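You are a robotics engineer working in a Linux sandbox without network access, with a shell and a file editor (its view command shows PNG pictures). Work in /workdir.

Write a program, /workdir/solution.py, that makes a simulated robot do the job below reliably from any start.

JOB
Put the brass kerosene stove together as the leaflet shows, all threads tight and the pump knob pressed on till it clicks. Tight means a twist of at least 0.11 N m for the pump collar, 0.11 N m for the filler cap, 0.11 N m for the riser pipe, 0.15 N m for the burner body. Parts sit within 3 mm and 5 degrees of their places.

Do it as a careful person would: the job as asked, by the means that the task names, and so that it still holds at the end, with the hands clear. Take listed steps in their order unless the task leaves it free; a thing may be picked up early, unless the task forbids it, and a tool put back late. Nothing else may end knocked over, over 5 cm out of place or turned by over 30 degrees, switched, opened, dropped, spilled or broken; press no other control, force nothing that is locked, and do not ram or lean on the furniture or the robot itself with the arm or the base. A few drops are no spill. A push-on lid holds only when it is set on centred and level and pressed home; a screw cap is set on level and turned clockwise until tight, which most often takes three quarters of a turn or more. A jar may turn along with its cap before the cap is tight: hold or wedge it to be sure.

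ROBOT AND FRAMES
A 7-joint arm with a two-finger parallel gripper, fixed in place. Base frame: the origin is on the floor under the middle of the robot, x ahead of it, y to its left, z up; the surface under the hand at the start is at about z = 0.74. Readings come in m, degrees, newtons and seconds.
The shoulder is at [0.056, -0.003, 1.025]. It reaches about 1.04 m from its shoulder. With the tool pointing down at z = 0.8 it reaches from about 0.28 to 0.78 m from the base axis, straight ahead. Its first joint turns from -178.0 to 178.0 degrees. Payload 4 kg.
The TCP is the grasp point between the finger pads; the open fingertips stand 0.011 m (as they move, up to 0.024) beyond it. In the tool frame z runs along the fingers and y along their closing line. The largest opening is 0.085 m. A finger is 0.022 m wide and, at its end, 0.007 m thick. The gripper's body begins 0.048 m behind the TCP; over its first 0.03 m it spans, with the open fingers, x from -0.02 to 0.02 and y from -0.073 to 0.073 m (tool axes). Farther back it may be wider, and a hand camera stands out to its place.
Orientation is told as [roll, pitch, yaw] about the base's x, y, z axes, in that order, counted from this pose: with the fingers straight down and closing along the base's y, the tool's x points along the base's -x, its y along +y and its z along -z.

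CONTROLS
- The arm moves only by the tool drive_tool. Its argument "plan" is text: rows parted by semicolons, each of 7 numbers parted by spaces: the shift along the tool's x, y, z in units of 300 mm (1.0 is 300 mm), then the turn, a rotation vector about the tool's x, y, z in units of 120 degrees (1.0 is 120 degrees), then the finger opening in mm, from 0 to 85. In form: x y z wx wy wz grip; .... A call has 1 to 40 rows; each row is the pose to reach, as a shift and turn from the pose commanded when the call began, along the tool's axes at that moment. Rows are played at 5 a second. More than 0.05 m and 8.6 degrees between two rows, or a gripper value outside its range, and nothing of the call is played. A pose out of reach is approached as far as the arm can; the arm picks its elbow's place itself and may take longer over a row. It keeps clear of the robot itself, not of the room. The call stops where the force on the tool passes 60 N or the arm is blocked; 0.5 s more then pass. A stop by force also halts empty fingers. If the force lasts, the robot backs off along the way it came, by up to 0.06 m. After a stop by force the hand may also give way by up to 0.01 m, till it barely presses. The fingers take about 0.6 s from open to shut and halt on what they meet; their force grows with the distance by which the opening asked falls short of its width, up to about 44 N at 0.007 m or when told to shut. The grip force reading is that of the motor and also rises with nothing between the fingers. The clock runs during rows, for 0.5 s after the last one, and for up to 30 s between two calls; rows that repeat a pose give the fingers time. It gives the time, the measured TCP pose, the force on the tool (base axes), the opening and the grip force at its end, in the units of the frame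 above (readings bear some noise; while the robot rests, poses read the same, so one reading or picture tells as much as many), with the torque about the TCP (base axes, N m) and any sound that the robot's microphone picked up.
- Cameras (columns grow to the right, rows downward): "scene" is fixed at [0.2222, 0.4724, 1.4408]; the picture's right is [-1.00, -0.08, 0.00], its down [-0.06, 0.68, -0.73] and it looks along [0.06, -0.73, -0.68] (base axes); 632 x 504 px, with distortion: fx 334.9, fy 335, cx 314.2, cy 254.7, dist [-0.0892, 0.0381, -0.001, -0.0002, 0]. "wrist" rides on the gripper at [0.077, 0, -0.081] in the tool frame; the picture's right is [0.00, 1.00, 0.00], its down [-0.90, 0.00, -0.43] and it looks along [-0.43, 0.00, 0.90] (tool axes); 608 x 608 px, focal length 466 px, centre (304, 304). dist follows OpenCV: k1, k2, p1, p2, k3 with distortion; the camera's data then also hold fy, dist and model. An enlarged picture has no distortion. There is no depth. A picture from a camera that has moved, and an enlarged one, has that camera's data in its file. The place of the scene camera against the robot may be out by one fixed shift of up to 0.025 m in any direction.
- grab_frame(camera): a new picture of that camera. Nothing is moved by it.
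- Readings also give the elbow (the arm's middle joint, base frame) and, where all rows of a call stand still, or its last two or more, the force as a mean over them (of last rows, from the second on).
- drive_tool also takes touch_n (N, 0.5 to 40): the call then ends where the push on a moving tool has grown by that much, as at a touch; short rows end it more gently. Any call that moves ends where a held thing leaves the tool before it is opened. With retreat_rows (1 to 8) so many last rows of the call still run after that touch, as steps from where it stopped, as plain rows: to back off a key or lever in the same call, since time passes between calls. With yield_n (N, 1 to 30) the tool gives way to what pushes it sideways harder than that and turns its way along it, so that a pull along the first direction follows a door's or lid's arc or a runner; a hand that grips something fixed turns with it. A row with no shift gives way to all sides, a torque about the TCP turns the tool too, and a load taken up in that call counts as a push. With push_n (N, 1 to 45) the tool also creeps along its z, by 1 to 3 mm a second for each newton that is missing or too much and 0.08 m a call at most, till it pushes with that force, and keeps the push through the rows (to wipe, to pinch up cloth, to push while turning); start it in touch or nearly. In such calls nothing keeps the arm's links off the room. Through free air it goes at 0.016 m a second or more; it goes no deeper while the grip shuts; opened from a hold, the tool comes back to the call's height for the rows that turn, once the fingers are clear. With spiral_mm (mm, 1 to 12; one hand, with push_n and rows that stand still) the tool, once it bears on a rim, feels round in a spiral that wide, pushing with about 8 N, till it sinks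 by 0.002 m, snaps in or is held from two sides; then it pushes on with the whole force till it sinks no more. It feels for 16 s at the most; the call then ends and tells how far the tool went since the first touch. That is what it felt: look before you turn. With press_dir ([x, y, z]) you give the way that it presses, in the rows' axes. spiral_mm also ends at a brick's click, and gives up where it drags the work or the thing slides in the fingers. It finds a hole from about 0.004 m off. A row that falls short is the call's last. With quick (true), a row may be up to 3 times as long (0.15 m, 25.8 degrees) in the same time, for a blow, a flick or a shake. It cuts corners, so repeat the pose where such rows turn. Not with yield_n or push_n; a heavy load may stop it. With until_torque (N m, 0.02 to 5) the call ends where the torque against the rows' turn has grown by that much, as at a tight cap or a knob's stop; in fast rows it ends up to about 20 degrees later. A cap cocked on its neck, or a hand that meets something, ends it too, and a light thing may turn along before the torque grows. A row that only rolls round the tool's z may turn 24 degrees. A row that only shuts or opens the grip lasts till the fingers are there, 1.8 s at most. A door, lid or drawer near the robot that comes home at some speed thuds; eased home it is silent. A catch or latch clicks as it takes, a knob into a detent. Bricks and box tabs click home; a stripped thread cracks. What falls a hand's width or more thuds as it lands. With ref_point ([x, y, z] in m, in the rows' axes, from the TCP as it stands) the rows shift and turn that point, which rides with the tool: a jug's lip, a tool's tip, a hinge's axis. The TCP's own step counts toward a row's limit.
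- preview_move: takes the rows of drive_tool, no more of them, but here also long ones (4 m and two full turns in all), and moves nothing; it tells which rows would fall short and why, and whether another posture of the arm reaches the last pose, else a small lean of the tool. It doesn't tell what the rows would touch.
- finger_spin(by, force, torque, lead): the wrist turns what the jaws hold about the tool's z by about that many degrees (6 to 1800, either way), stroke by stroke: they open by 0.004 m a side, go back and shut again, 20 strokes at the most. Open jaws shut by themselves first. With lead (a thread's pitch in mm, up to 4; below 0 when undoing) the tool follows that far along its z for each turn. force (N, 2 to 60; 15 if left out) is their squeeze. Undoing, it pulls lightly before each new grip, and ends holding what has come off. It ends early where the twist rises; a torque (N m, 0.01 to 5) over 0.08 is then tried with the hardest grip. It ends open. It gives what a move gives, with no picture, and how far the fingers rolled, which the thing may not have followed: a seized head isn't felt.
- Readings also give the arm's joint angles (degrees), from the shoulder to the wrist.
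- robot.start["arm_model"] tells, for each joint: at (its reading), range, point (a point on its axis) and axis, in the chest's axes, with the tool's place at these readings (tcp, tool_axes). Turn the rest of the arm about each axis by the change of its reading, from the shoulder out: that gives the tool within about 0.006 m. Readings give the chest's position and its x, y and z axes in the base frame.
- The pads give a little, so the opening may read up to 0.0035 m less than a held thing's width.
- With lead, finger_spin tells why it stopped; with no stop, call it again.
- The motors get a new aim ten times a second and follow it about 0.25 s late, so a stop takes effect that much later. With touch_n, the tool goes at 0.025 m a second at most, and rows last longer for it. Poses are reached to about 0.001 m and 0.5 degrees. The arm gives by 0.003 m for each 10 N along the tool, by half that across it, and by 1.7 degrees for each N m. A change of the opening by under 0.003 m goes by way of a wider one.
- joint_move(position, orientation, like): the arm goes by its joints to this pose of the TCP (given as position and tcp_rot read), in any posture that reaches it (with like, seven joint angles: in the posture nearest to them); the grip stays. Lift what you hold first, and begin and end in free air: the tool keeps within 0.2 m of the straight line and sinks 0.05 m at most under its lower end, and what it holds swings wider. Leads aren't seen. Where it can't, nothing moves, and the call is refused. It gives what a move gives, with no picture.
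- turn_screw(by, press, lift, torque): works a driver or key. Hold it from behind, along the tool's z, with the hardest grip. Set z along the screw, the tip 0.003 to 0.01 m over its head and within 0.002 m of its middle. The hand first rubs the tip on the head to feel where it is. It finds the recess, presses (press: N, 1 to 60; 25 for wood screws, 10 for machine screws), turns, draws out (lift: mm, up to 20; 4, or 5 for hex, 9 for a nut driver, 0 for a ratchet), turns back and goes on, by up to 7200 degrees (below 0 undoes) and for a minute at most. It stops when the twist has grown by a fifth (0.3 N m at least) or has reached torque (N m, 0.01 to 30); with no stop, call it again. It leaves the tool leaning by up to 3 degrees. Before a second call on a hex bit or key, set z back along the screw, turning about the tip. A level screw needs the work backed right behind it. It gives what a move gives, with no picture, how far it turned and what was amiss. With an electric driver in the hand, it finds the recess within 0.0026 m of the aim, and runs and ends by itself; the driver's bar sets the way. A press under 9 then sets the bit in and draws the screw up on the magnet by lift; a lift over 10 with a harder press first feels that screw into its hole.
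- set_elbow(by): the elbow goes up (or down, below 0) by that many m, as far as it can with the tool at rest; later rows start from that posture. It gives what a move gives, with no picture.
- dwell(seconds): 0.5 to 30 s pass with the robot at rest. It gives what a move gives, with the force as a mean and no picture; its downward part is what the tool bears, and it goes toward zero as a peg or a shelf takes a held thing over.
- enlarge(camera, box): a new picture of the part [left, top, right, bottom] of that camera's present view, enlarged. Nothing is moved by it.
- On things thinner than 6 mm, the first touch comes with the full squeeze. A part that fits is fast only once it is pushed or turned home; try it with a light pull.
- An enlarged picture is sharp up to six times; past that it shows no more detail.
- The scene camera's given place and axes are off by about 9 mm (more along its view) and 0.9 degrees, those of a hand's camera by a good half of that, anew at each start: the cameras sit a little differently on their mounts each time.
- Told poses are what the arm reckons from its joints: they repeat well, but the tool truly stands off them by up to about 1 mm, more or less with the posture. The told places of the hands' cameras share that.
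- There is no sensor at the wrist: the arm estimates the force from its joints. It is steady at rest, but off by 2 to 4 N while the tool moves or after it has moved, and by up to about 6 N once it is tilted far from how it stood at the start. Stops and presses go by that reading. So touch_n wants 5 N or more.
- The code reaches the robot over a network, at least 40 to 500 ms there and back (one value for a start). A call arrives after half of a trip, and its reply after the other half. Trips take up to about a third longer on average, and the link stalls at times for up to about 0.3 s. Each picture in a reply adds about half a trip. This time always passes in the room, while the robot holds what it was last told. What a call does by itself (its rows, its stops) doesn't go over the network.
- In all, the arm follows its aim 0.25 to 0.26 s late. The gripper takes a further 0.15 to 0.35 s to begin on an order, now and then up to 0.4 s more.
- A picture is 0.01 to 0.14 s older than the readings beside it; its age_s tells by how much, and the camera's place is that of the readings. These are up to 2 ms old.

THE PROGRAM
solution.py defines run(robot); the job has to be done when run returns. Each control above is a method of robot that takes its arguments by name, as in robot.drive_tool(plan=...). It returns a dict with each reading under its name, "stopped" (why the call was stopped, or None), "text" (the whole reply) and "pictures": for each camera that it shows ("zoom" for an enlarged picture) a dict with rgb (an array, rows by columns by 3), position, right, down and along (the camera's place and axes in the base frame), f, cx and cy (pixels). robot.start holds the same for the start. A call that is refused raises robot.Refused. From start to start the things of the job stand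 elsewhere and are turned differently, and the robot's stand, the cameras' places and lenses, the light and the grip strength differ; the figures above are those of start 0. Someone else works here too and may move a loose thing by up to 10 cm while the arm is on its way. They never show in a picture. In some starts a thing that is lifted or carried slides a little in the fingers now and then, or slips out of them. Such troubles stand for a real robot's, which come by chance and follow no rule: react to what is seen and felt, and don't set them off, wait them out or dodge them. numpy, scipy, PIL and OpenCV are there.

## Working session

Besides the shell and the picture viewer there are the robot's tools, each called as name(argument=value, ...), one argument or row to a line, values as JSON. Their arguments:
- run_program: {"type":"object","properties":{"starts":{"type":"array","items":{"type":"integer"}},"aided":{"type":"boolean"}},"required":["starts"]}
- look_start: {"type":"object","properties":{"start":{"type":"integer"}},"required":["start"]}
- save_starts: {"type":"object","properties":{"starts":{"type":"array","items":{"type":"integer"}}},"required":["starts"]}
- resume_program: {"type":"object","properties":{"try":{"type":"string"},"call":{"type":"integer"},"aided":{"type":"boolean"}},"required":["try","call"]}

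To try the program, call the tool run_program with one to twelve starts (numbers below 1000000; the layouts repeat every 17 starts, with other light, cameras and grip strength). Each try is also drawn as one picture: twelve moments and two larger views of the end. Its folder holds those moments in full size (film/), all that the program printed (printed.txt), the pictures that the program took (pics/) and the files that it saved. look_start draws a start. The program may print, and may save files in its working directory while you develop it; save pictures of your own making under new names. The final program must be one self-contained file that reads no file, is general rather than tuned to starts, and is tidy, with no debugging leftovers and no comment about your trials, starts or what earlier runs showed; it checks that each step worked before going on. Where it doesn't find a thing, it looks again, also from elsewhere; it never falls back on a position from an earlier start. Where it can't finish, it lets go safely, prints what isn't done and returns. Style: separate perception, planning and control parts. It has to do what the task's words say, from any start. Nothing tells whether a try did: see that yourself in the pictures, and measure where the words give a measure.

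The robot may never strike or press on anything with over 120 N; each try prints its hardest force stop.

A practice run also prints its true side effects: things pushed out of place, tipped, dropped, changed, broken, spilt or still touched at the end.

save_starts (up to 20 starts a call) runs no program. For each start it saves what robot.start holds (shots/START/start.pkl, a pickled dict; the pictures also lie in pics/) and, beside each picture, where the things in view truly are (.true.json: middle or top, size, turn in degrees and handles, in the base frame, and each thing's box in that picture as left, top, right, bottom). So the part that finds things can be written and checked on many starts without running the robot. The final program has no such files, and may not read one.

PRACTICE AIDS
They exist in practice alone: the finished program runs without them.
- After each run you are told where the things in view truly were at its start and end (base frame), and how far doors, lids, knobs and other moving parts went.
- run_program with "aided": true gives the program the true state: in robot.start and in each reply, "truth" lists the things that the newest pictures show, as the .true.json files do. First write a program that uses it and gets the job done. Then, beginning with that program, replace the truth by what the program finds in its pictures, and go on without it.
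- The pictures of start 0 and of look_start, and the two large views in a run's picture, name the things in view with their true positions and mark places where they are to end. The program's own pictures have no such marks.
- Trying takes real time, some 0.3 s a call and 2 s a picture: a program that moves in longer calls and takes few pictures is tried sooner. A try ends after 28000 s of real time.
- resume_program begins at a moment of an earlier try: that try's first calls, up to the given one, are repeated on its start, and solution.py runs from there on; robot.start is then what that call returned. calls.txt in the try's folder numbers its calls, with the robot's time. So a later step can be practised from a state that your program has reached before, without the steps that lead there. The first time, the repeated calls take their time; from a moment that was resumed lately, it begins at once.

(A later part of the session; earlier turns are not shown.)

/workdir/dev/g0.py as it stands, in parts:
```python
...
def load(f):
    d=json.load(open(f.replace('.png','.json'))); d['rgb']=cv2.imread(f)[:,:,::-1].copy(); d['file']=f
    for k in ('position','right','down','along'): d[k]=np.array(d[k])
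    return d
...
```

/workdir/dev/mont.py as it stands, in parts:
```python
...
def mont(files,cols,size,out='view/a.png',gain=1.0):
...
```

run_program(
  starts=[179,180,181,182,183,184,185,186],
  aided=true,
)

```text
start 179: the program ran to its end; ended at 39 s after 24 calls; force stops 0; side effects: none; picture: runs/016_start179/film.png
truly, at the start (base frame, m): stove tank middle [0.33, -0.191, 0.803], turned 93.0 degrees; pump rod middle [0.399, 0.025, 0.79], turned -87.0 degrees; spirit cup middle [0.364, -0.363, 0.747], turned 2.0 degrees; burner thimble middle [0.511, -0.177, 0.748], turned 44.0 degrees; flame cap middle [0.488, 0.134, 0.752], turned -135.0 degrees; wind shield middle [0.255, 0.079, 0.765], turned 165.0 degrees; stove leg middle [0.397, 0.07, 0.835], turned -87.0 degrees; stove leg middle [0.395, 0.115, 0.835], turned -87.0 degrees; stove leg middle [0.393, 0.16, 0.835], turned -87.0 degrees; pan ring middle [0.575, -0.493, 0.75], turned -143.0 degrees; filler cap middle [0.289, -0.572, 0.75], turned -106.0 degrees; riser pipe middle [0.4, -0.02, 0.809], turned -87.0 degrees; pump collar middle [0.291, -0.379, 0.748], turned 13.0 degrees; burner body middle [0.226, -0.412, 0.761], turned 167.0 degrees; pump knob middle [0.355, -0.502, 0.753], turned 132.0 degrees; leaflet middle [0.668, -0.024, 0.873], turned -94.0 degrees
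truly, at the end (base frame, m): stove tank middle [0.33, -0.191, 0.803], turned 93.0 degrees; pump rod middle [0.399, 0.025, 0.79], turned -87.0 degrees; spirit cup middle [0.364, -0.363, 0.747], turned 2.0 degrees; burner thimble middle [0.511, -0.177, 0.748], turned 44.0 degrees; flame cap middle [0.488, 0.134, 0.752], turned -135.0 degrees; wind shield middle [0.255, 0.079, 0.765], turned 165.0 degrees; stove leg middle [0.397, 0.07, 0.835], turned -87.0 degrees; stove leg middle [0.395, 0.115, 0.835], turned -87.0 degrees; stove leg middle [0.393, 0.16, 0.835], turned -87.0 degrees; pan ring middle [0.575, -0.493, 0.75], turned -143.0 degrees; filler cap middle [0.289, -0.572, 0.75], turned -106.0 degrees; riser pipe middle [0.4, -0.02, 0.809], turned -87.0 degrees; pump collar middle [0.291, -0.379, 0.748], turned 13.0 degrees; burner body middle [0.226, -0.412, 0.761], turned 167.0 degrees; pump knob middle [0.355, -0.502, 0.753], turned 132.0 degrees
hops 2 low 1144 far 422
[-29.  -1.  16.  90.  -2.  78. -76.] [19. -1. 19.  1.  1. -0. -1.] None

start 180: the program ran to its end; ended at 36 s after 25 calls; force stops 0; side effects: none; picture: runs/016_start180/film.png
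truly, at the start (base frame, m): stove tank middle [0.417, 0.278, 0.803], turned -144.0 degrees; pump rod middle [0.286, 0.54, 0.79], turned -45.0 degrees; spirit cup middle [0.529, -0.002, 0.747], turned -83.0 degrees; burner thimble middle [0.557, 0.112, 0.748], turned -149.0 degrees; flame cap middle [0.148, 0.44, 0.752], turned 1.0 degrees; wind shield middle [0.344, 0.622, 0.765], turned -114.0 degrees; stove leg middle [0.254, 0.572, 0.835], turned -45.0 degrees; stove leg middle [0.223, 0.604, 0.835], turned -45.0 degrees; stove leg middle [0.191, 0.636, 0.835], turned -45.0 degrees; pan ring middle [0.778, 0.249, 0.75], turned 104.0 degrees; filler cap middle [0.541, 0.403, 0.75], turned 122.0 degrees; riser pipe middle [0.317, 0.508, 0.809], turned -45.0 degrees; pump collar middle [0.471, 0.092, 0.748], turned 174.0 degrees; burner body middle [0.478, 0.47, 0.761], turned -162.0 degrees; pump knob middle [0.64, 0.052, 0.753], turned 109.0 degrees; peg block middle [0.254, 0.572, 0.764], turned 135.0 degrees
truly, at the end (base frame, m): stove tank middle [0.417, 0.278, 0.803], turned -144.0 degrees; pump rod middle [0.286, 0.54, 0.79], turned -45.0 degrees; spirit cup middle [0.529, -0.002, 0.747], turned -83.0 degrees; burner thimble middle [0.557, 0.112, 0.748], turned -149.0 degrees; flame cap middle [0.148, 0.44, 0.752], turned 1.0 degrees; wind shield middle [0.344, 0.622, 0.765], turned -114.0 degrees; stove leg middle [0.254, 0.572, 0.835], turned -45.0 degrees; stove leg middle [0.223, 0.604, 0.835], turned -45.0 degrees; stove leg middle [0.191, 0.636, 0.835], turned -45.0 degrees; pan ring middle [0.778, 0.249, 0.75], turned 104.0 degrees; filler cap middle [0.541, 0.403, 0.75], turned 122.0 degrees; riser pipe middle [0.317, 0.508, 0.809], turned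 -45.0 degrees; pump collar middle [0.471, 0.092, 0.748], turned 174.0 degrees; burner body middle [0.478, 0.47, 0.761], turned -162.0 degrees; pump knob middle [0.64, 0.052, 0.753], turned 109.0 degrees
hops 3 low 1146 far 432
[30.  1. -1. 88.  0. 83. 69.] [ 9. -0. 10.  0. -0.  0.  0.] None

start 181: the program ran to its end; ended at 36 s after 24 calls; force stops 0; side effects: none; picture: runs/016_start181/film.png
truly, at the start (base frame, m): stove tank middle [0.456, -0.128, 0.803], turned 116.0 degrees; pump rod middle [0.437, 0.107, 0.79], turned -96.0 degrees; spirit cup middle [0.37, -0.314, 0.747], turned 157.0 degrees; burner thimble middle [0.463, -0.362, 0.748], turned -133.0 degrees; flame cap middle [0.315, 0.075, 0.752], turned -163.0 degrees; wind shield middle [0.585, 0.092, 0.765], turned 177.0 degrees; stove leg middle [0.441, 0.152, 0.835], turned -96.0 degrees; stove leg middle [0.446, 0.197, 0.835], turned -96.0 degrees; stove leg middle [0.451, 0.242, 0.835], turned -96.0 degrees; pan ring middle [0.611, -0.476, 0.75], turned -3.0 degrees; filler cap middle [0.304, -0.414, 0.75], turned 28.0 degrees; riser pipe middle [0.432, 0.063, 0.809], turned -96.0 degrees; pump collar middle [0.451, -0.528, 0.748], turned -140.0 degrees; burner body middle [0.553, -0.297, 0.761], turned 13.0 degrees; pump knob middle [0.286, -0.132, 0.753], turned 175.0 degrees; peg block middle [0.441, 0.152, 0.764], turned 84.0 degrees
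truly, at the end (base frame, m): stove tank middle [0.456, -0.128, 0.803], turned 116.0 degrees; pump rod middle [0.437, 0.107, 0.79], turned -96.0 degrees; spirit cup middle [0.37, -0.314, 0.747], turned 157.0 degrees; burner thimble middle [0.463, -0.362, 0.748], turned -133.0 degrees; flame cap middle [0.315, 0.075, 0.752], turned -163.0 degrees; wind shield middle [0.585, 0.092, 0.765], turned 177.0 degrees; stove leg middle [0.441, 0.152, 0.835], turned -96.0 degrees; stove leg middle [0.446, 0.197, 0.835], turned -96.0 degrees; stove leg middle [0.451, 0.242, 0.835], turned -96.0 degrees; pan ring middle [0.611, -0.476, 0.75], turned -3.0 degrees; filler cap middle [0.304, -0.414, 0.75], turned 28.0 degrees; riser pipe middle [0.432, 0.063, 0.809], turned -96.0 degrees; pump collar middle [0.451, -0.528, 0.748], turned -140.0 degrees; burner body middle [0.553, -0.297, 0.761], turned 13.0 degrees; pump knob middle [0.286, -0.132, 0.753], turned 175.0 degrees; idli plate middle [0.37, -0.652, 0.754], turned -90.0 degrees
hops 2 low 1109 far 447

start 182: the program ran to its end; ended at 33 s after 23 calls; force stops 0; side effects: none; picture: runs/016_start182/film.png
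truly, at the start (base frame, m): stove tank middle [0.483, -0.287, 0.803], turned 0.0 degrees; pump rod middle [0.51, -0.079, 0.79], turned -124.0 degrees; spirit cup middle [0.315, -0.258, 0.747], turned 90.0 degrees; burner thimble middle [0.327, -0.48, 0.748], turned -106.0 degrees; flame cap middle [0.295, -0.107, 0.752], turned 61.0 degrees; wind shield middle [0.391, -0.065, 0.765], turned 126.0 degrees; stove leg middle [0.536, -0.041, 0.835], turned -124.0 degrees; stove leg middle [0.561, -0.004, 0.835], turned -124.0 degrees; stove leg middle [0.586, 0.033, 0.835], turned -124.0 degrees; pan ring middle [0.612, -0.599, 0.75], turned -117.0 degrees; filler cap middle [0.381, -0.422, 0.75], turned 115.0 degrees; riser pipe middle [0.485, -0.116, 0.809], turned -124.0 degrees; pump collar middle [0.547, -0.433, 0.748], turned 125.0 degrees; burner body middle [0.402, -0.682, 0.761], turned 9.0 degrees; pump knob middle [0.42, -0.506, 0.753], turned -46.0 degrees; peg block middle [0.536, -0.041, 0.764], turned 56.0 degrees
truly, at the end (base frame, m): stove tank middle [0.483, -0.287, 0.803], turned 0.0 degrees; pump rod middle [0.51, -0.079, 0.79], turned -124.0 degrees; spirit cup middle [0.315, -0.258, 0.747], turned 90.0 degrees; burner thimble middle [0.327, -0.48, 0.748], turned -106.0 degrees; flame cap middle [0.295, -0.107, 0.752], turned 61.0 degrees; wind shield middle [0.391, -0.065, 0.765], turned 126.0 degrees; stove leg middle [0.536, -0.041, 0.835], turned -124.0 degrees; stove leg middle [0.561, -0.004, 0.835], turned -124.0 degrees; stove leg middle [0.586, 0.033, 0.835], turned -124.0 degrees; pan ring middle [0.612, -0.599, 0.75], turned -117.0 degrees; filler cap middle [0.381, -0.422, 0.75], turned 115.0 degrees; riser pipe middle [0.485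, -0.116, 0.809], turned -124.0 degrees; pump collar middle [0.547, -0.433, 0.748], turned 125.0 degrees; burner body middle [0.402, -0.682, 0.761], turned 9.0 degrees; pump knob middle [0.42, -0.506, 0.753], turned -46.0 degrees

start 183: the program ran to its end; ended at 39 s after 24 calls; force stops 0; side effects: none; picture: runs/016_start183/film.png
truly, at the start (base frame, m): stove tank middle [0.555, 0.426, 0.803], turned -139.0 degrees; pump rod middle [0.368, 0.53, 0.79], turned -53.0 degrees; spirit cup middle [0.586, 0.236, 0.747], turned 16.0 degrees; burner thimble middle [0.494, 0.26, 0.748], turned 56.0 degrees; flame cap middle [0.461, 0.579, 0.752], turned -4.0 degrees; wind shield middle [0.351, 0.37, 0.765], turned 68.0 degrees; stove leg middle [0.341, 0.566, 0.835], turned -53.0 degrees; stove leg middle [0.314, 0.602, 0.835], turned -53.0 degrees; stove leg middle [0.287, 0.638, 0.835], turned -53.0 degrees; pan ring middle [0.788, 0.193, 0.75], turned -38.0 degrees; filler cap middle [0.686, 0.297, 0.75], turned 41.0 degrees; riser pipe middle [0.395, 0.494, 0.809], turned -53.0 degrees; pump collar middle [0.422, 0.319, 0.748], turned 31.0 degrees; burner body middle [0.627, 0.025, 0.761], turned 92.0 degrees; pump knob middle [0.558, 0.083, 0.753], turned 66.0 degrees
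truly, at the end (base frame, m): stove tank middle [0.555, 0.426, 0.803], turned -139.0 degrees; pump rod middle [0.368, 0.53, 0.79], turned -53.0 degrees; spirit cup middle [0.586, 0.236, 0.747], turned 16.0 degrees; burner thimble middle [0.494, 0.26, 0.748], turned 56.0 degrees; flame cap middle [0.461, 0.579, 0.752], turned -4.0 degrees; wind shield middle [0.351, 0.37, 0.765], turned 68.0 degrees; stove leg middle [0.341, 0.566, 0.835], turned -53.0 degrees; stove leg middle [0.314, 0.602, 0.835], turned -53.0 degrees; stove leg middle [0.287, 0.638, 0.835], turned -53.0 degrees; pan ring middle [0.788, 0.193, 0.75], turned -38.0 degrees; filler cap middle [0.686, 0.297, 0.75], turned 41.0 degrees; riser pipe middle [0.395, 0.494, 0.809], turned -53.0 degrees; pump collar middle [0.422, 0.319, 0.748], turned 31.0 degrees; burner body middle [0.627, 0.025, 0.761], turned 92.0 degrees; pump knob middle [0.558, 0.083, 0.753], turned 66.0 degrees
hops 2 low 1143 far 468
[-31.   4. -20.  86.   5.  79.  72.] [ 6.  0.  6. -0. -0.  0.  1.] None

start 184: the program ran to its end; ended at 35 s after 28 calls; force stops 0; side effects: none; picture: runs/016_start184/film.png
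truly, at the start (base frame, m): stove tank middle [0.496, 0.223, 0.803], turned 141.0 degrees; pump rod middle [0.405, 0.446, 0.79], turned -57.0 degrees; spirit cup middle [0.731, 0.271, 0.747], turned -152.0 degrees; burner thimble middle [0.652, -0.046, 0.748], turned 124.0 degrees; flame cap middle [0.363, 0.303, 0.752], turned 91.0 degrees; wind shield middle [0.285, 0.391, 0.765], turned -144.0 degrees; stove leg middle [0.381, 0.483, 0.835], turned -57.0 degrees; stove leg middle [0.357, 0.521, 0.835], turned -57.0 degrees; stove leg middle [0.332, 0.559, 0.835], turned -57.0 degrees; pan ring middle [0.871, 0.119, 0.75], turned 160.0 degrees; filler cap middle [0.794, -0.048, 0.75], turned -119.0 degrees; riser pipe middle [0.43, 0.408, 0.809], turned -57.0 degrees; pump collar middle [0.623, 0.295, 0.748], turned 172.0 degrees; burner body middle [0.698, -0.091, 0.761], turned -58.0 degrees; pump knob middle [0.531, 0.049, 0.753], turned 0.0 degrees; peg block middle [0.381, 0.483, 0.764], turned 123.0 degrees
truly, at the end (base frame, m): stove tank middle [0.496, 0.223, 0.803], turned 141.0 degrees; pump rod middle [0.405, 0.446, 0.79], turned -57.0 degrees; spirit cup middle [0.731, 0.271, 0.747], turned -152.0 degrees; burner thimble middle [0.652, -0.046, 0.748], turned 124.0 degrees; flame cap middle [0.363, 0.303, 0.752], turned 91.0 degrees; wind shield middle [0.285, 0.391, 0.765], turned -144.0 degrees; stove leg middle [0.381, 0.483, 0.835], turned -57.0 degrees; stove leg middle [0.357, 0.521, 0.835], turned -57.0 degrees; stove leg middle [0.332, 0.559, 0.835], turned -57.0 degrees; pan ring middle [0.871, 0.119, 0.75], turned 160.0 degrees; filler cap middle [0.794, -0.048, 0.75], turned -119.0 degrees; riser pipe middle [0.43, 0.408, 0.809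], turned -57.0 degrees; pump collar middle [0.623, 0.295, 0.748], turned 172.0 degrees; burner body middle [0.698, -0.091, 0.761], turned -58.0 degrees; pump knob middle [0.531, 0.049, 0.753], turned 0.0 degrees
hops 3 low 1150 far 471
[-20.  -1.  -1.  90.   0.  74.  39.] [11. -0. 12.  0.  0.  0.  0.] None
refused [-8.7, -0.9, 10.5, 90.2, 0.4, 74.1, 39.4] [-60.  -9.   0. 101.   0.  63.   0.] 0
refused [-8.7, -0.9, 10.5, 90.2, 0.4, 74.1, 39.4] [-60.  -9.   0. 101.   0.  63.   0.] 1
refused [-29.9, -5.2, 9.8, 95.6, 0.4, 68.7, 19.9] [-60.  -9.   0. 101.   0.  63.   0.] 2

start 185: the program ran to its end; ended at 35 s after 28 calls; force stops 0; side effects: none; picture: runs/016_start185/film.png
truly, at the start (base frame, m): stove tank middle [0.457, 0.2, 0.803], turned 25.0 degrees; pump rod middle [0.369, 0.43, 0.79], turned -47.0 degrees; spirit cup middle [0.517, 0.391, 0.747], turned -172.0 degrees; burner thimble middle [0.64, 0.03, 0.748], turned 49.0 degrees; flame cap middle [0.424, 0.511, 0.752], turned 107.0 degrees; wind shield middle [0.242, 0.288, 0.765], turned -43.0 degrees; stove leg middle [0.338, 0.462, 0.835], turned -47.0 degrees; stove leg middle [0.307, 0.495, 0.835], turned -47.0 degrees; stove leg middle [0.276, 0.528, 0.835], turned -47.0 degrees; pan ring middle [0.828, 0.121, 0.75], turned -111.0 degrees; filler cap middle [0.705, -0.122, 0.75], turned -83.0 degrees; riser pipe middle [0.4, 0.397, 0.809], turned -47.0 degrees; pump collar middle [0.553, 0.0, 0.748], turned 25.0 degrees; burner body middle [0.562, -0.072, 0.761], turned 138.0 degrees; pump knob middle [0.78, -0.07, 0.753], turned -100.0 degrees; peg block middle [0.338, 0.462, 0.764], turned 133.0 degrees
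truly, at the end (base frame, m): stove tank middle [0.457, 0.2, 0.803], turned 25.0 degrees; pump rod middle [0.369, 0.43, 0.79], turned -47.0 degrees; spirit cup middle [0.517, 0.391, 0.747], turned -172.0 degrees; burner thimble middle [0.64, 0.03, 0.748], turned 49.0 degrees; flame cap middle [0.424, 0.511, 0.752], turned 107.0 degrees; wind shield middle [0.242, 0.288, 0.765], turned -43.0 degrees; stove leg middle [0.338, 0.462, 0.835], turned -47.0 degrees; stove leg middle [0.307, 0.495, 0.835], turned -47.0 degrees; stove leg middle [0.276, 0.528, 0.835], turned -47.0 degrees; pan ring middle [0.828, 0.121, 0.75], turned -111.0 degrees; filler cap middle [0.705, -0.122, 0.75], turned -83.0 degrees; riser pipe middle [0.4, 0.397, 0.809], turned -47.0 degrees; pump collar middle [0.553, 0.0, 0.748], turned 25.0 degrees; burner body middle [0.562, -0.072, 0.761], turned 138.0 degrees; pump knob middle [0.78, -0.07, 0.753], turned -100.0 degrees
hops 3 low 1150 far 471
[-20.  -1.  -0.  90.   0.  74.  39.] [17. -0. 16.  0.  0.  0. -0.] None
refused [-3.0, -1.1, 16.1, 90.3, 0.6, 74.2, 39.1] [-60.  -9.   0. 101.   0.  63.   0.] 0
refused [-3.0, -1.1, 16.1, 90.3, 0.6, 74.2, 39.1] [-60.  -9.   0. 101.   0.  63.   0.] 1
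refused [-30.8, -5.4, 8.8, 96.0, 0.5, 68.4, 19.4] [-60.  -9.   0. 101.   0.  63.   0.] 2

start 186: the program ran to its end; ended at 41 s after 27 calls; force stops 0; side effects: none; picture: runs/016_start186/film.png
truly, at the start (base frame, m): stove tank middle [0.503, 0.215, 0.803], turned -138.0 degrees; pump rod middle [0.413, 0.4, 0.79], turned -26.0 degrees; spirit cup middle [0.618, 0.021, 0.747], turned 91.0 degrees; burner thimble middle [0.662, -0.134, 0.748], turned -140.0 degrees; flame cap middle [0.363, 0.15, 0.752], turned -135.0 degrees; wind shield middle [0.31, 0.266, 0.765], turned 136.0 degrees; stove leg middle [0.372, 0.42, 0.835], turned -26.0 degrees; stove leg middle [0.332, 0.44, 0.835], turned -26.0 degrees; stove leg middle [0.292, 0.46, 0.835], turned -26.0 degrees; pan ring middle [0.878, 0.111, 0.75], turned 123.0 degrees; filler cap middle [0.429, 0.071, 0.75], turned 100.0 degrees; riser pipe middle [0.453, 0.38, 0.809], turned -26.0 degrees; pump collar middle [0.631, 0.151, 0.748], turned 36.0 degrees; burner body middle [0.519, -0.034, 0.761], turned -86.0 degrees; pump knob middle [0.678, 0.256, 0.753], turned 74.0 degrees; peg block middle [0.372, 0.42, 0.764], turned 154.0 degrees
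truly, at the end (base frame, m): stove tank middle [0.503, 0.215, 0.803], turned -138.0 degrees; pump rod middle [0.413, 0.4, 0.79], turned -26.0 degrees; flame cap middle [0.363, 0.15, 0.752], turned -135.0 degrees; wind shield middle [0.31, 0.266, 0.765], turned 136.0 degrees; stove leg middle [0.372, 0.42, 0.835], turned -26.0 degrees; stove leg middle [0.332, 0.44, 0.835], turned -26.0 degrees; stove leg middle [0.292, 0.46, 0.835], turned -26.0 degrees; filler cap middle [0.429, 0.071, 0.75], turned 100.0 degrees; riser pipe middle [0.453, 0.38, 0.809], turned -26.0 degrees; burner body middle [0.519, -0.034, 0.761], turned -86.0 degrees
hops 2 low 1146 far 518
refused [-23.3, 8.0, -14.3, 80.7, 6.8, 80.9, 71.4] [-60.  -9.   0. 101.   0.  63.   0.] 0
refused [-23.3, 8.0, -14.3, 80.7, 6.8, 80.9, 71.4] [-60.  -9.   0. 101.   0.  63.   0.] 1
[-42.  -0.  -7.  91.   3.  72.  36.] [ 7. -0.  7.  0. -0. -0.  0.] None
refused [-35.0, -0.7, -0.3, 91.0, 3.3, 71.8, 36.0] [-60.  -9.   0. 101.   0.  63.   0.] 2
```

```bash
cd /workdir && cat > dev/sv.py <<'E'
import pickle,glob,numpy as np
def survey(k):
    return pickle.load(open(glob.glob(f'/workdir/runs/01[56]_start{170+k}/survey.pkl')[0],'rb'))
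def truth(S):
    T={}
    for s in S:
        for t in s['truth'] or []: T[(t['name'],tuple(np.round(t['centre'],2)))]=t
    return list(T.values())
E
python3 - <<'E'
import sys; sys.path.append('dev')
from sv import *; from mont import mont
S=survey(4); mont([s['pic']['rgb'][:,:,::-1].copy() for s in S],4,470)
for k in range(17):
    T=truth(survey(k)); print(k,[(t['name'],t['centre'][:2],t['yaw']) for t in T if t['name'] in('leaflet',)], len(T))
print({(t['name'],tuple(t['size'])) for k in range(17) for t in truth(survey(k))})
E
```

```text
0 [('leaflet', [0.729, -0.013], -92.0)] 18
1 [('leaflet', [0.677, 0.483], -43.0)] 17
2 [('leaflet', [0.702, 0.504], -53.0)] 17
3 [('leaflet', [0.775, 0.046], -84.0)] 18
4 [] 16
5 [('leaflet', [0.686, 0.562], -47.0)] 17
6 [('leaflet', [0.506, 0.68], -45.0)] 18
7 [('leaflet', [0.768, -0.099], -96.0)] 17
8 [('leaflet', [0.745, -0.078], -92.0)] 17
9 [('leaflet', [0.668, -0.024], -94.0)] 17
10 [('leaflet', [0.584, 0.643], -38.0)] 18
11 [('leaflet', [0.807, -0.068], -86.0)] 18
12 [('leaflet', [0.765, -0.217], -98.0)] 17
13 [] 16
14 [('leaflet', [0.662, 0.554], -46.0)] 17
15 [('leaflet', [0.639, 0.512], -49.0)] 17
16 [('leaflet', [0.72, 0.453], -40.0)] 17
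{('stove tank', (0.185, 0.187, 0.125)), ('burner thimble', (0.024, 0.024, 0.016)), ('burner body', (0.038, 0.038, 0.043)), ('pan ring', (0.185, 0.19, 0.02)), ('idli plate', (0.156, 0.156, 0.028)), ('peg block', (0.23, 0.05, 0.048)), ('filler cap', (0.031, 0.03, 0.02)), ('pump rod', (0.016, 0.016, 0.088)), ('wind shield', (0.061, 0.061, 0.05)), ('stove leg', (0.01, 0.01, 0.178)), ('pump collar', (0.031, 0.03, 0.016)), ('flame cap', (0.034, 0.034, 0.024)), ('pump knob', (0.026, 0.026, 0.027)), ('spirit cup', (0.054, 0.054, 0.015)), ('leaflet', (0.42, 0.193, 0.265)), ('riser pipe', (0.026, 0.024, 0.063))}
```

View /workdir/view/a.png

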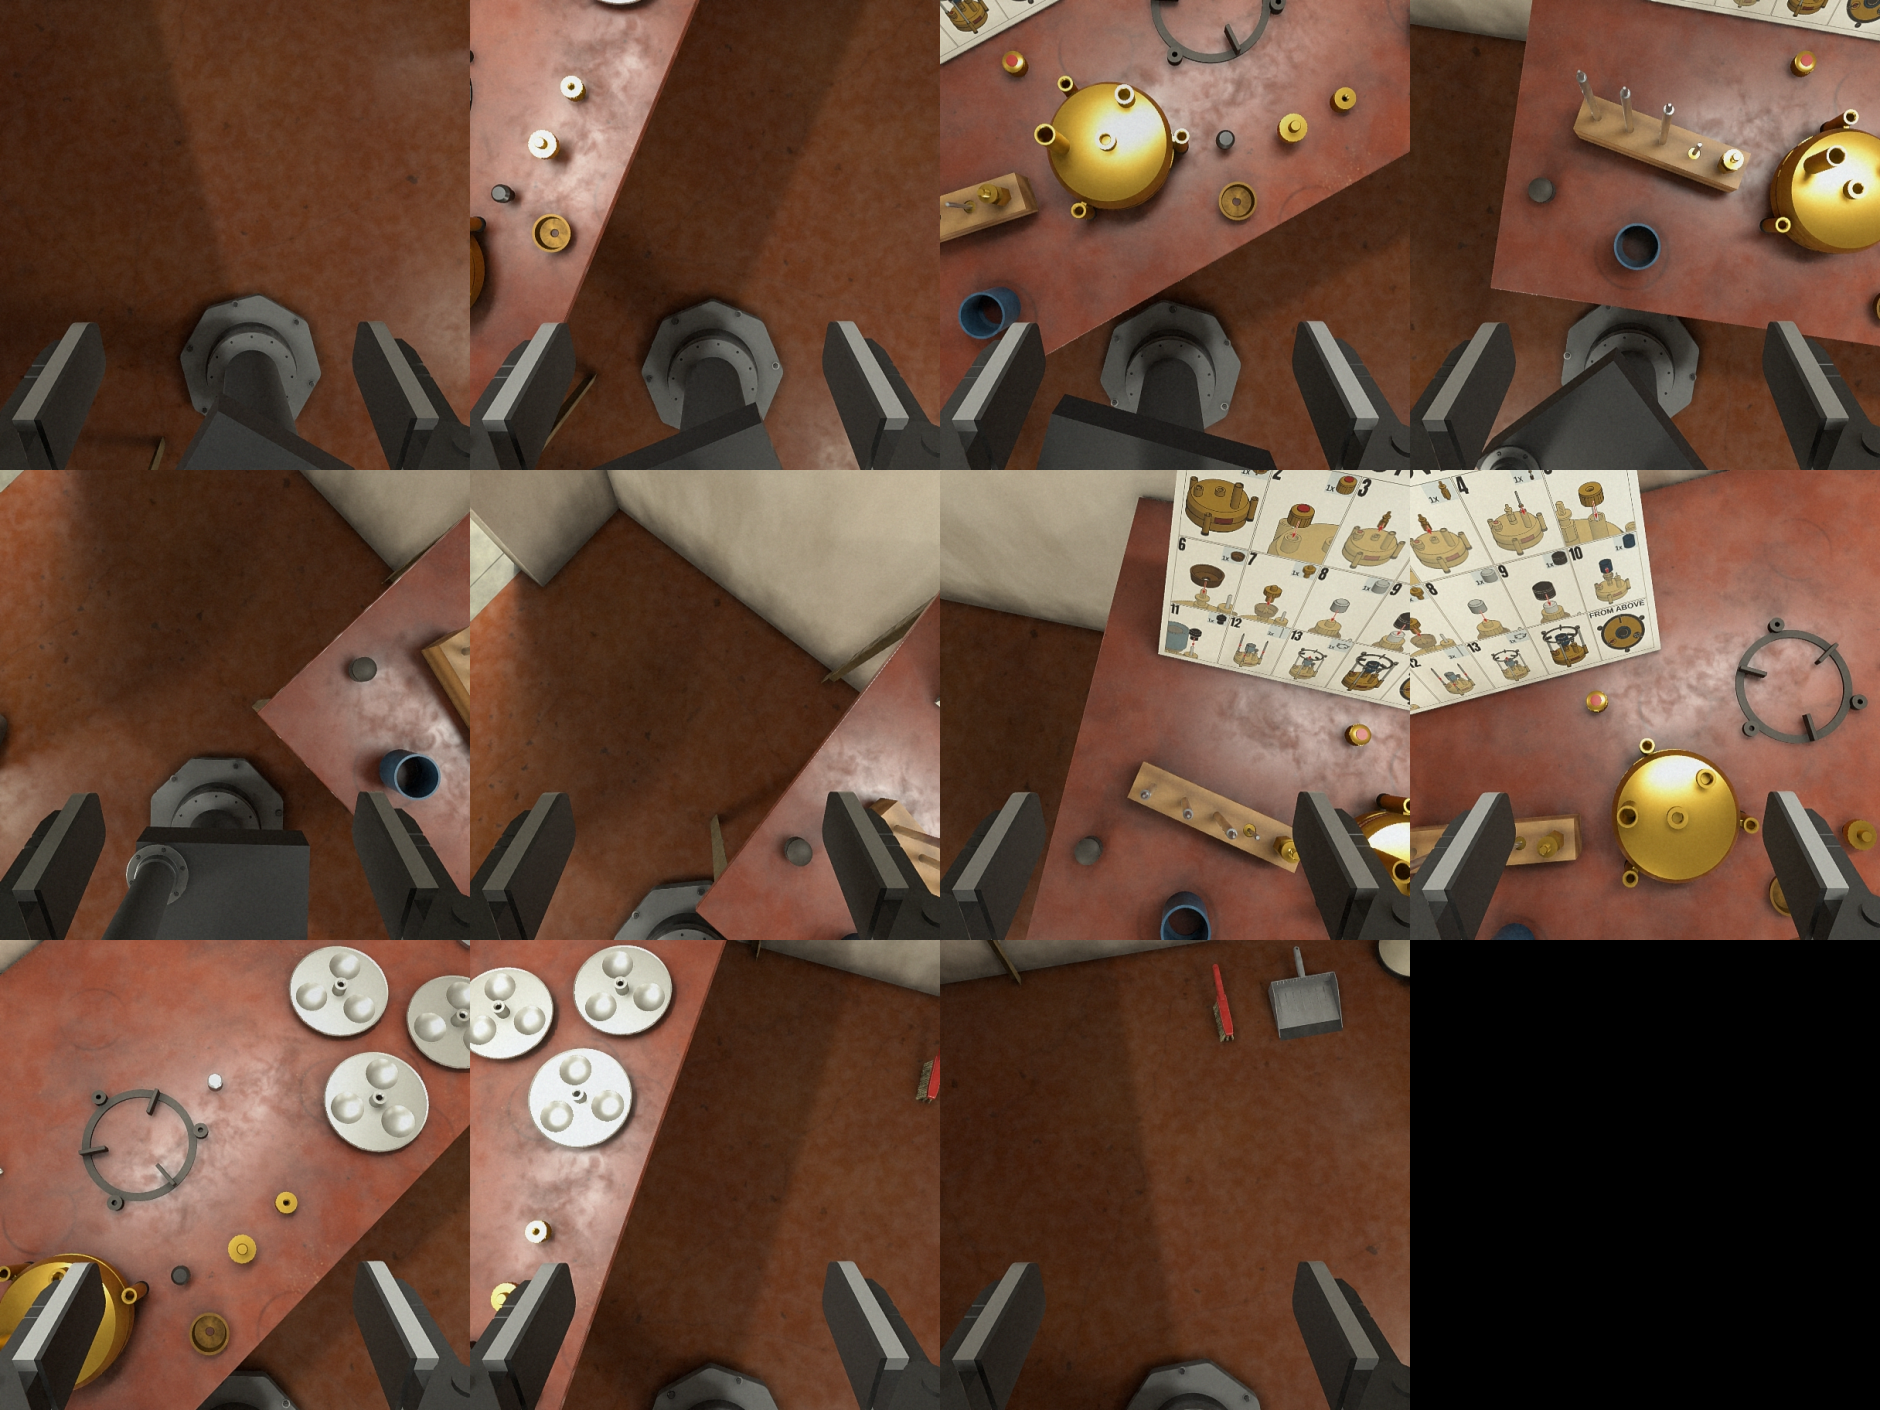

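```bash
cd /workdir && python3 - <<'E'
import sys; sys.path.append('dev')
from sv import *; from mont import mont
import cv2
ims=[]
for k in (0,3,5,8,10,12,14,16):
    S=survey(k); px=np.concatenate([cv2.GaussianBlur(s['pic']['rgb'],(0,0),1).reshape(-1,3) for s in S]).astype(float)
    L=np.log(px+8); a=L[:,0]-L[:,1]; b=L[:,1]-L[:,2]
    i=np.clip(((a+0.8)*50).astype(int),0,119); j=np.clip(((1.8-b)*50).astype(int),0,119)
    n=np.bincount(j*120+i,minlength=14400); c=np.stack([np.bincount(j*120+i,px[:,q],14400) for q in (2,1,0)],1)/np.maximum(n,1)[:,None]
    c=c/np.maximum(c.max(1,keepdims=True),1)*(np.log1p(n)/np.log(20000)).clip(0,1)[:,None]*255
    im=cv2.resize(c.reshape(120,120,3).astype(np.uint8),(480,480),interpolation=0)
    for v in (-.5,0,.5,1,1.5): cv2.line(im,(int((v+.8)*200),0),(int((v+.8)*200),479),(90,90,90),1); cv2.line(im,(0,int((1.8-v)*200)),(479,int((1.8-v)*200)),(90,90,90),1)
    ims.append(im)
for k in range(17):
    S=survey(k); f=np.mean([s['pic']['rgb'][465:480,75:85].mean((0,1)) for s in S],0); g=np.mean([s['pic']['rgb'][500:520,70:85].mean((0,1)) for s in S],0)
    sd=np.mean([s['pic']['rgb'][500:520,70:85].std((0,1)) for s in S]); print(k,f.round(),g.round(),sd.round(1),[int(s['pic']['rgb'].mean()) for s in S])
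mont(ims,4,400)
E
```

```text
0 [29. 24. 21.] [28. 24. 20.] 1.3 [73, 89, 68, 45, 47, 39, 52, 61, 93, 92, 101]
1 [59. 53. 44.] [57. 50. 43.] 3.5 [80, 82, 106, 82, 65, 65, 107, 117, 117, 95, 55]
2 [44. 35. 29.] [43. 35. 29.] 1.8 [67, 74, 98, 72, 55, 62, 104, 140, 123, 86, 53]
3 [109. 107. 100.] [49. 48. 45.] 24.6 [83, 108, 82, 55, 44, 43, 53, 72, 110, 108, 114]
4 [116. 114. 105.] [43. 38. 33.] 5.9 [54, 76, 84, 80, 64, 84, 108, 122, 107, 87, 52]
5 [45. 36. 31.] [45. 36. 31.] 1.5 [57, 84, 101, 83, 57, 71, 112, 122, 119, 89, 49]
6 [51. 42. 36.] [61. 46. 37.] 15.9 [63, 92, 119, 115, 75, 82, 142, 145, 141, 100, 59]
7 [112. 113. 109.] [44. 42. 39.] 16.0 [75, 96, 74, 70, 60, 70, 72, 71, 110, 116, 104]
8 [28. 24. 20.] [28. 24. 20.] 0.9 [61, 76, 56, 50, 47, 50, 55, 54, 79, 96, 81]
9 [131. 128. 116.] [55. 53. 49.] 22.9 [100, 116, 94, 74, 64, 72, 83, 88, 129, 119, 125]
10 [70. 67. 61.] [42. 39. 35.] 8.5 [70, 98, 134, 123, 77, 89, 132, 156, 139, 97, 66]
11 [42. 39. 35.] [35. 29. 25.] 1.0 [83, 97, 81, 58, 51, 59, 64, 69, 110, 115, 107]
12 [61. 60. 57.] [35. 30. 27.] 2.7 [82, 90, 62, 59, 51, 54, 59, 65, 88, 115, 116]
13 [47. 39. 32.] [46. 38. 31.] 2.0 [49, 78, 91, 85, 66, 75, 111, 102, 104, 85, 64]
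14 [40. 34. 30.] [40. 34. 29.] 1.1 [54, 67, 92, 75, 58, 68, 103, 118, 113, 89, 47]
15 [36. 30. 28.] [35. 30. 27.] 1.4 [56, 69, 80, 70, 51, 70, 90, 121, 109, 76, 43]
16 [40. 33. 28.] [38. 31. 26.] 2.6 [57, 79, 88, 80, 62, 79, 91, 123, 116, 85, 44]
```

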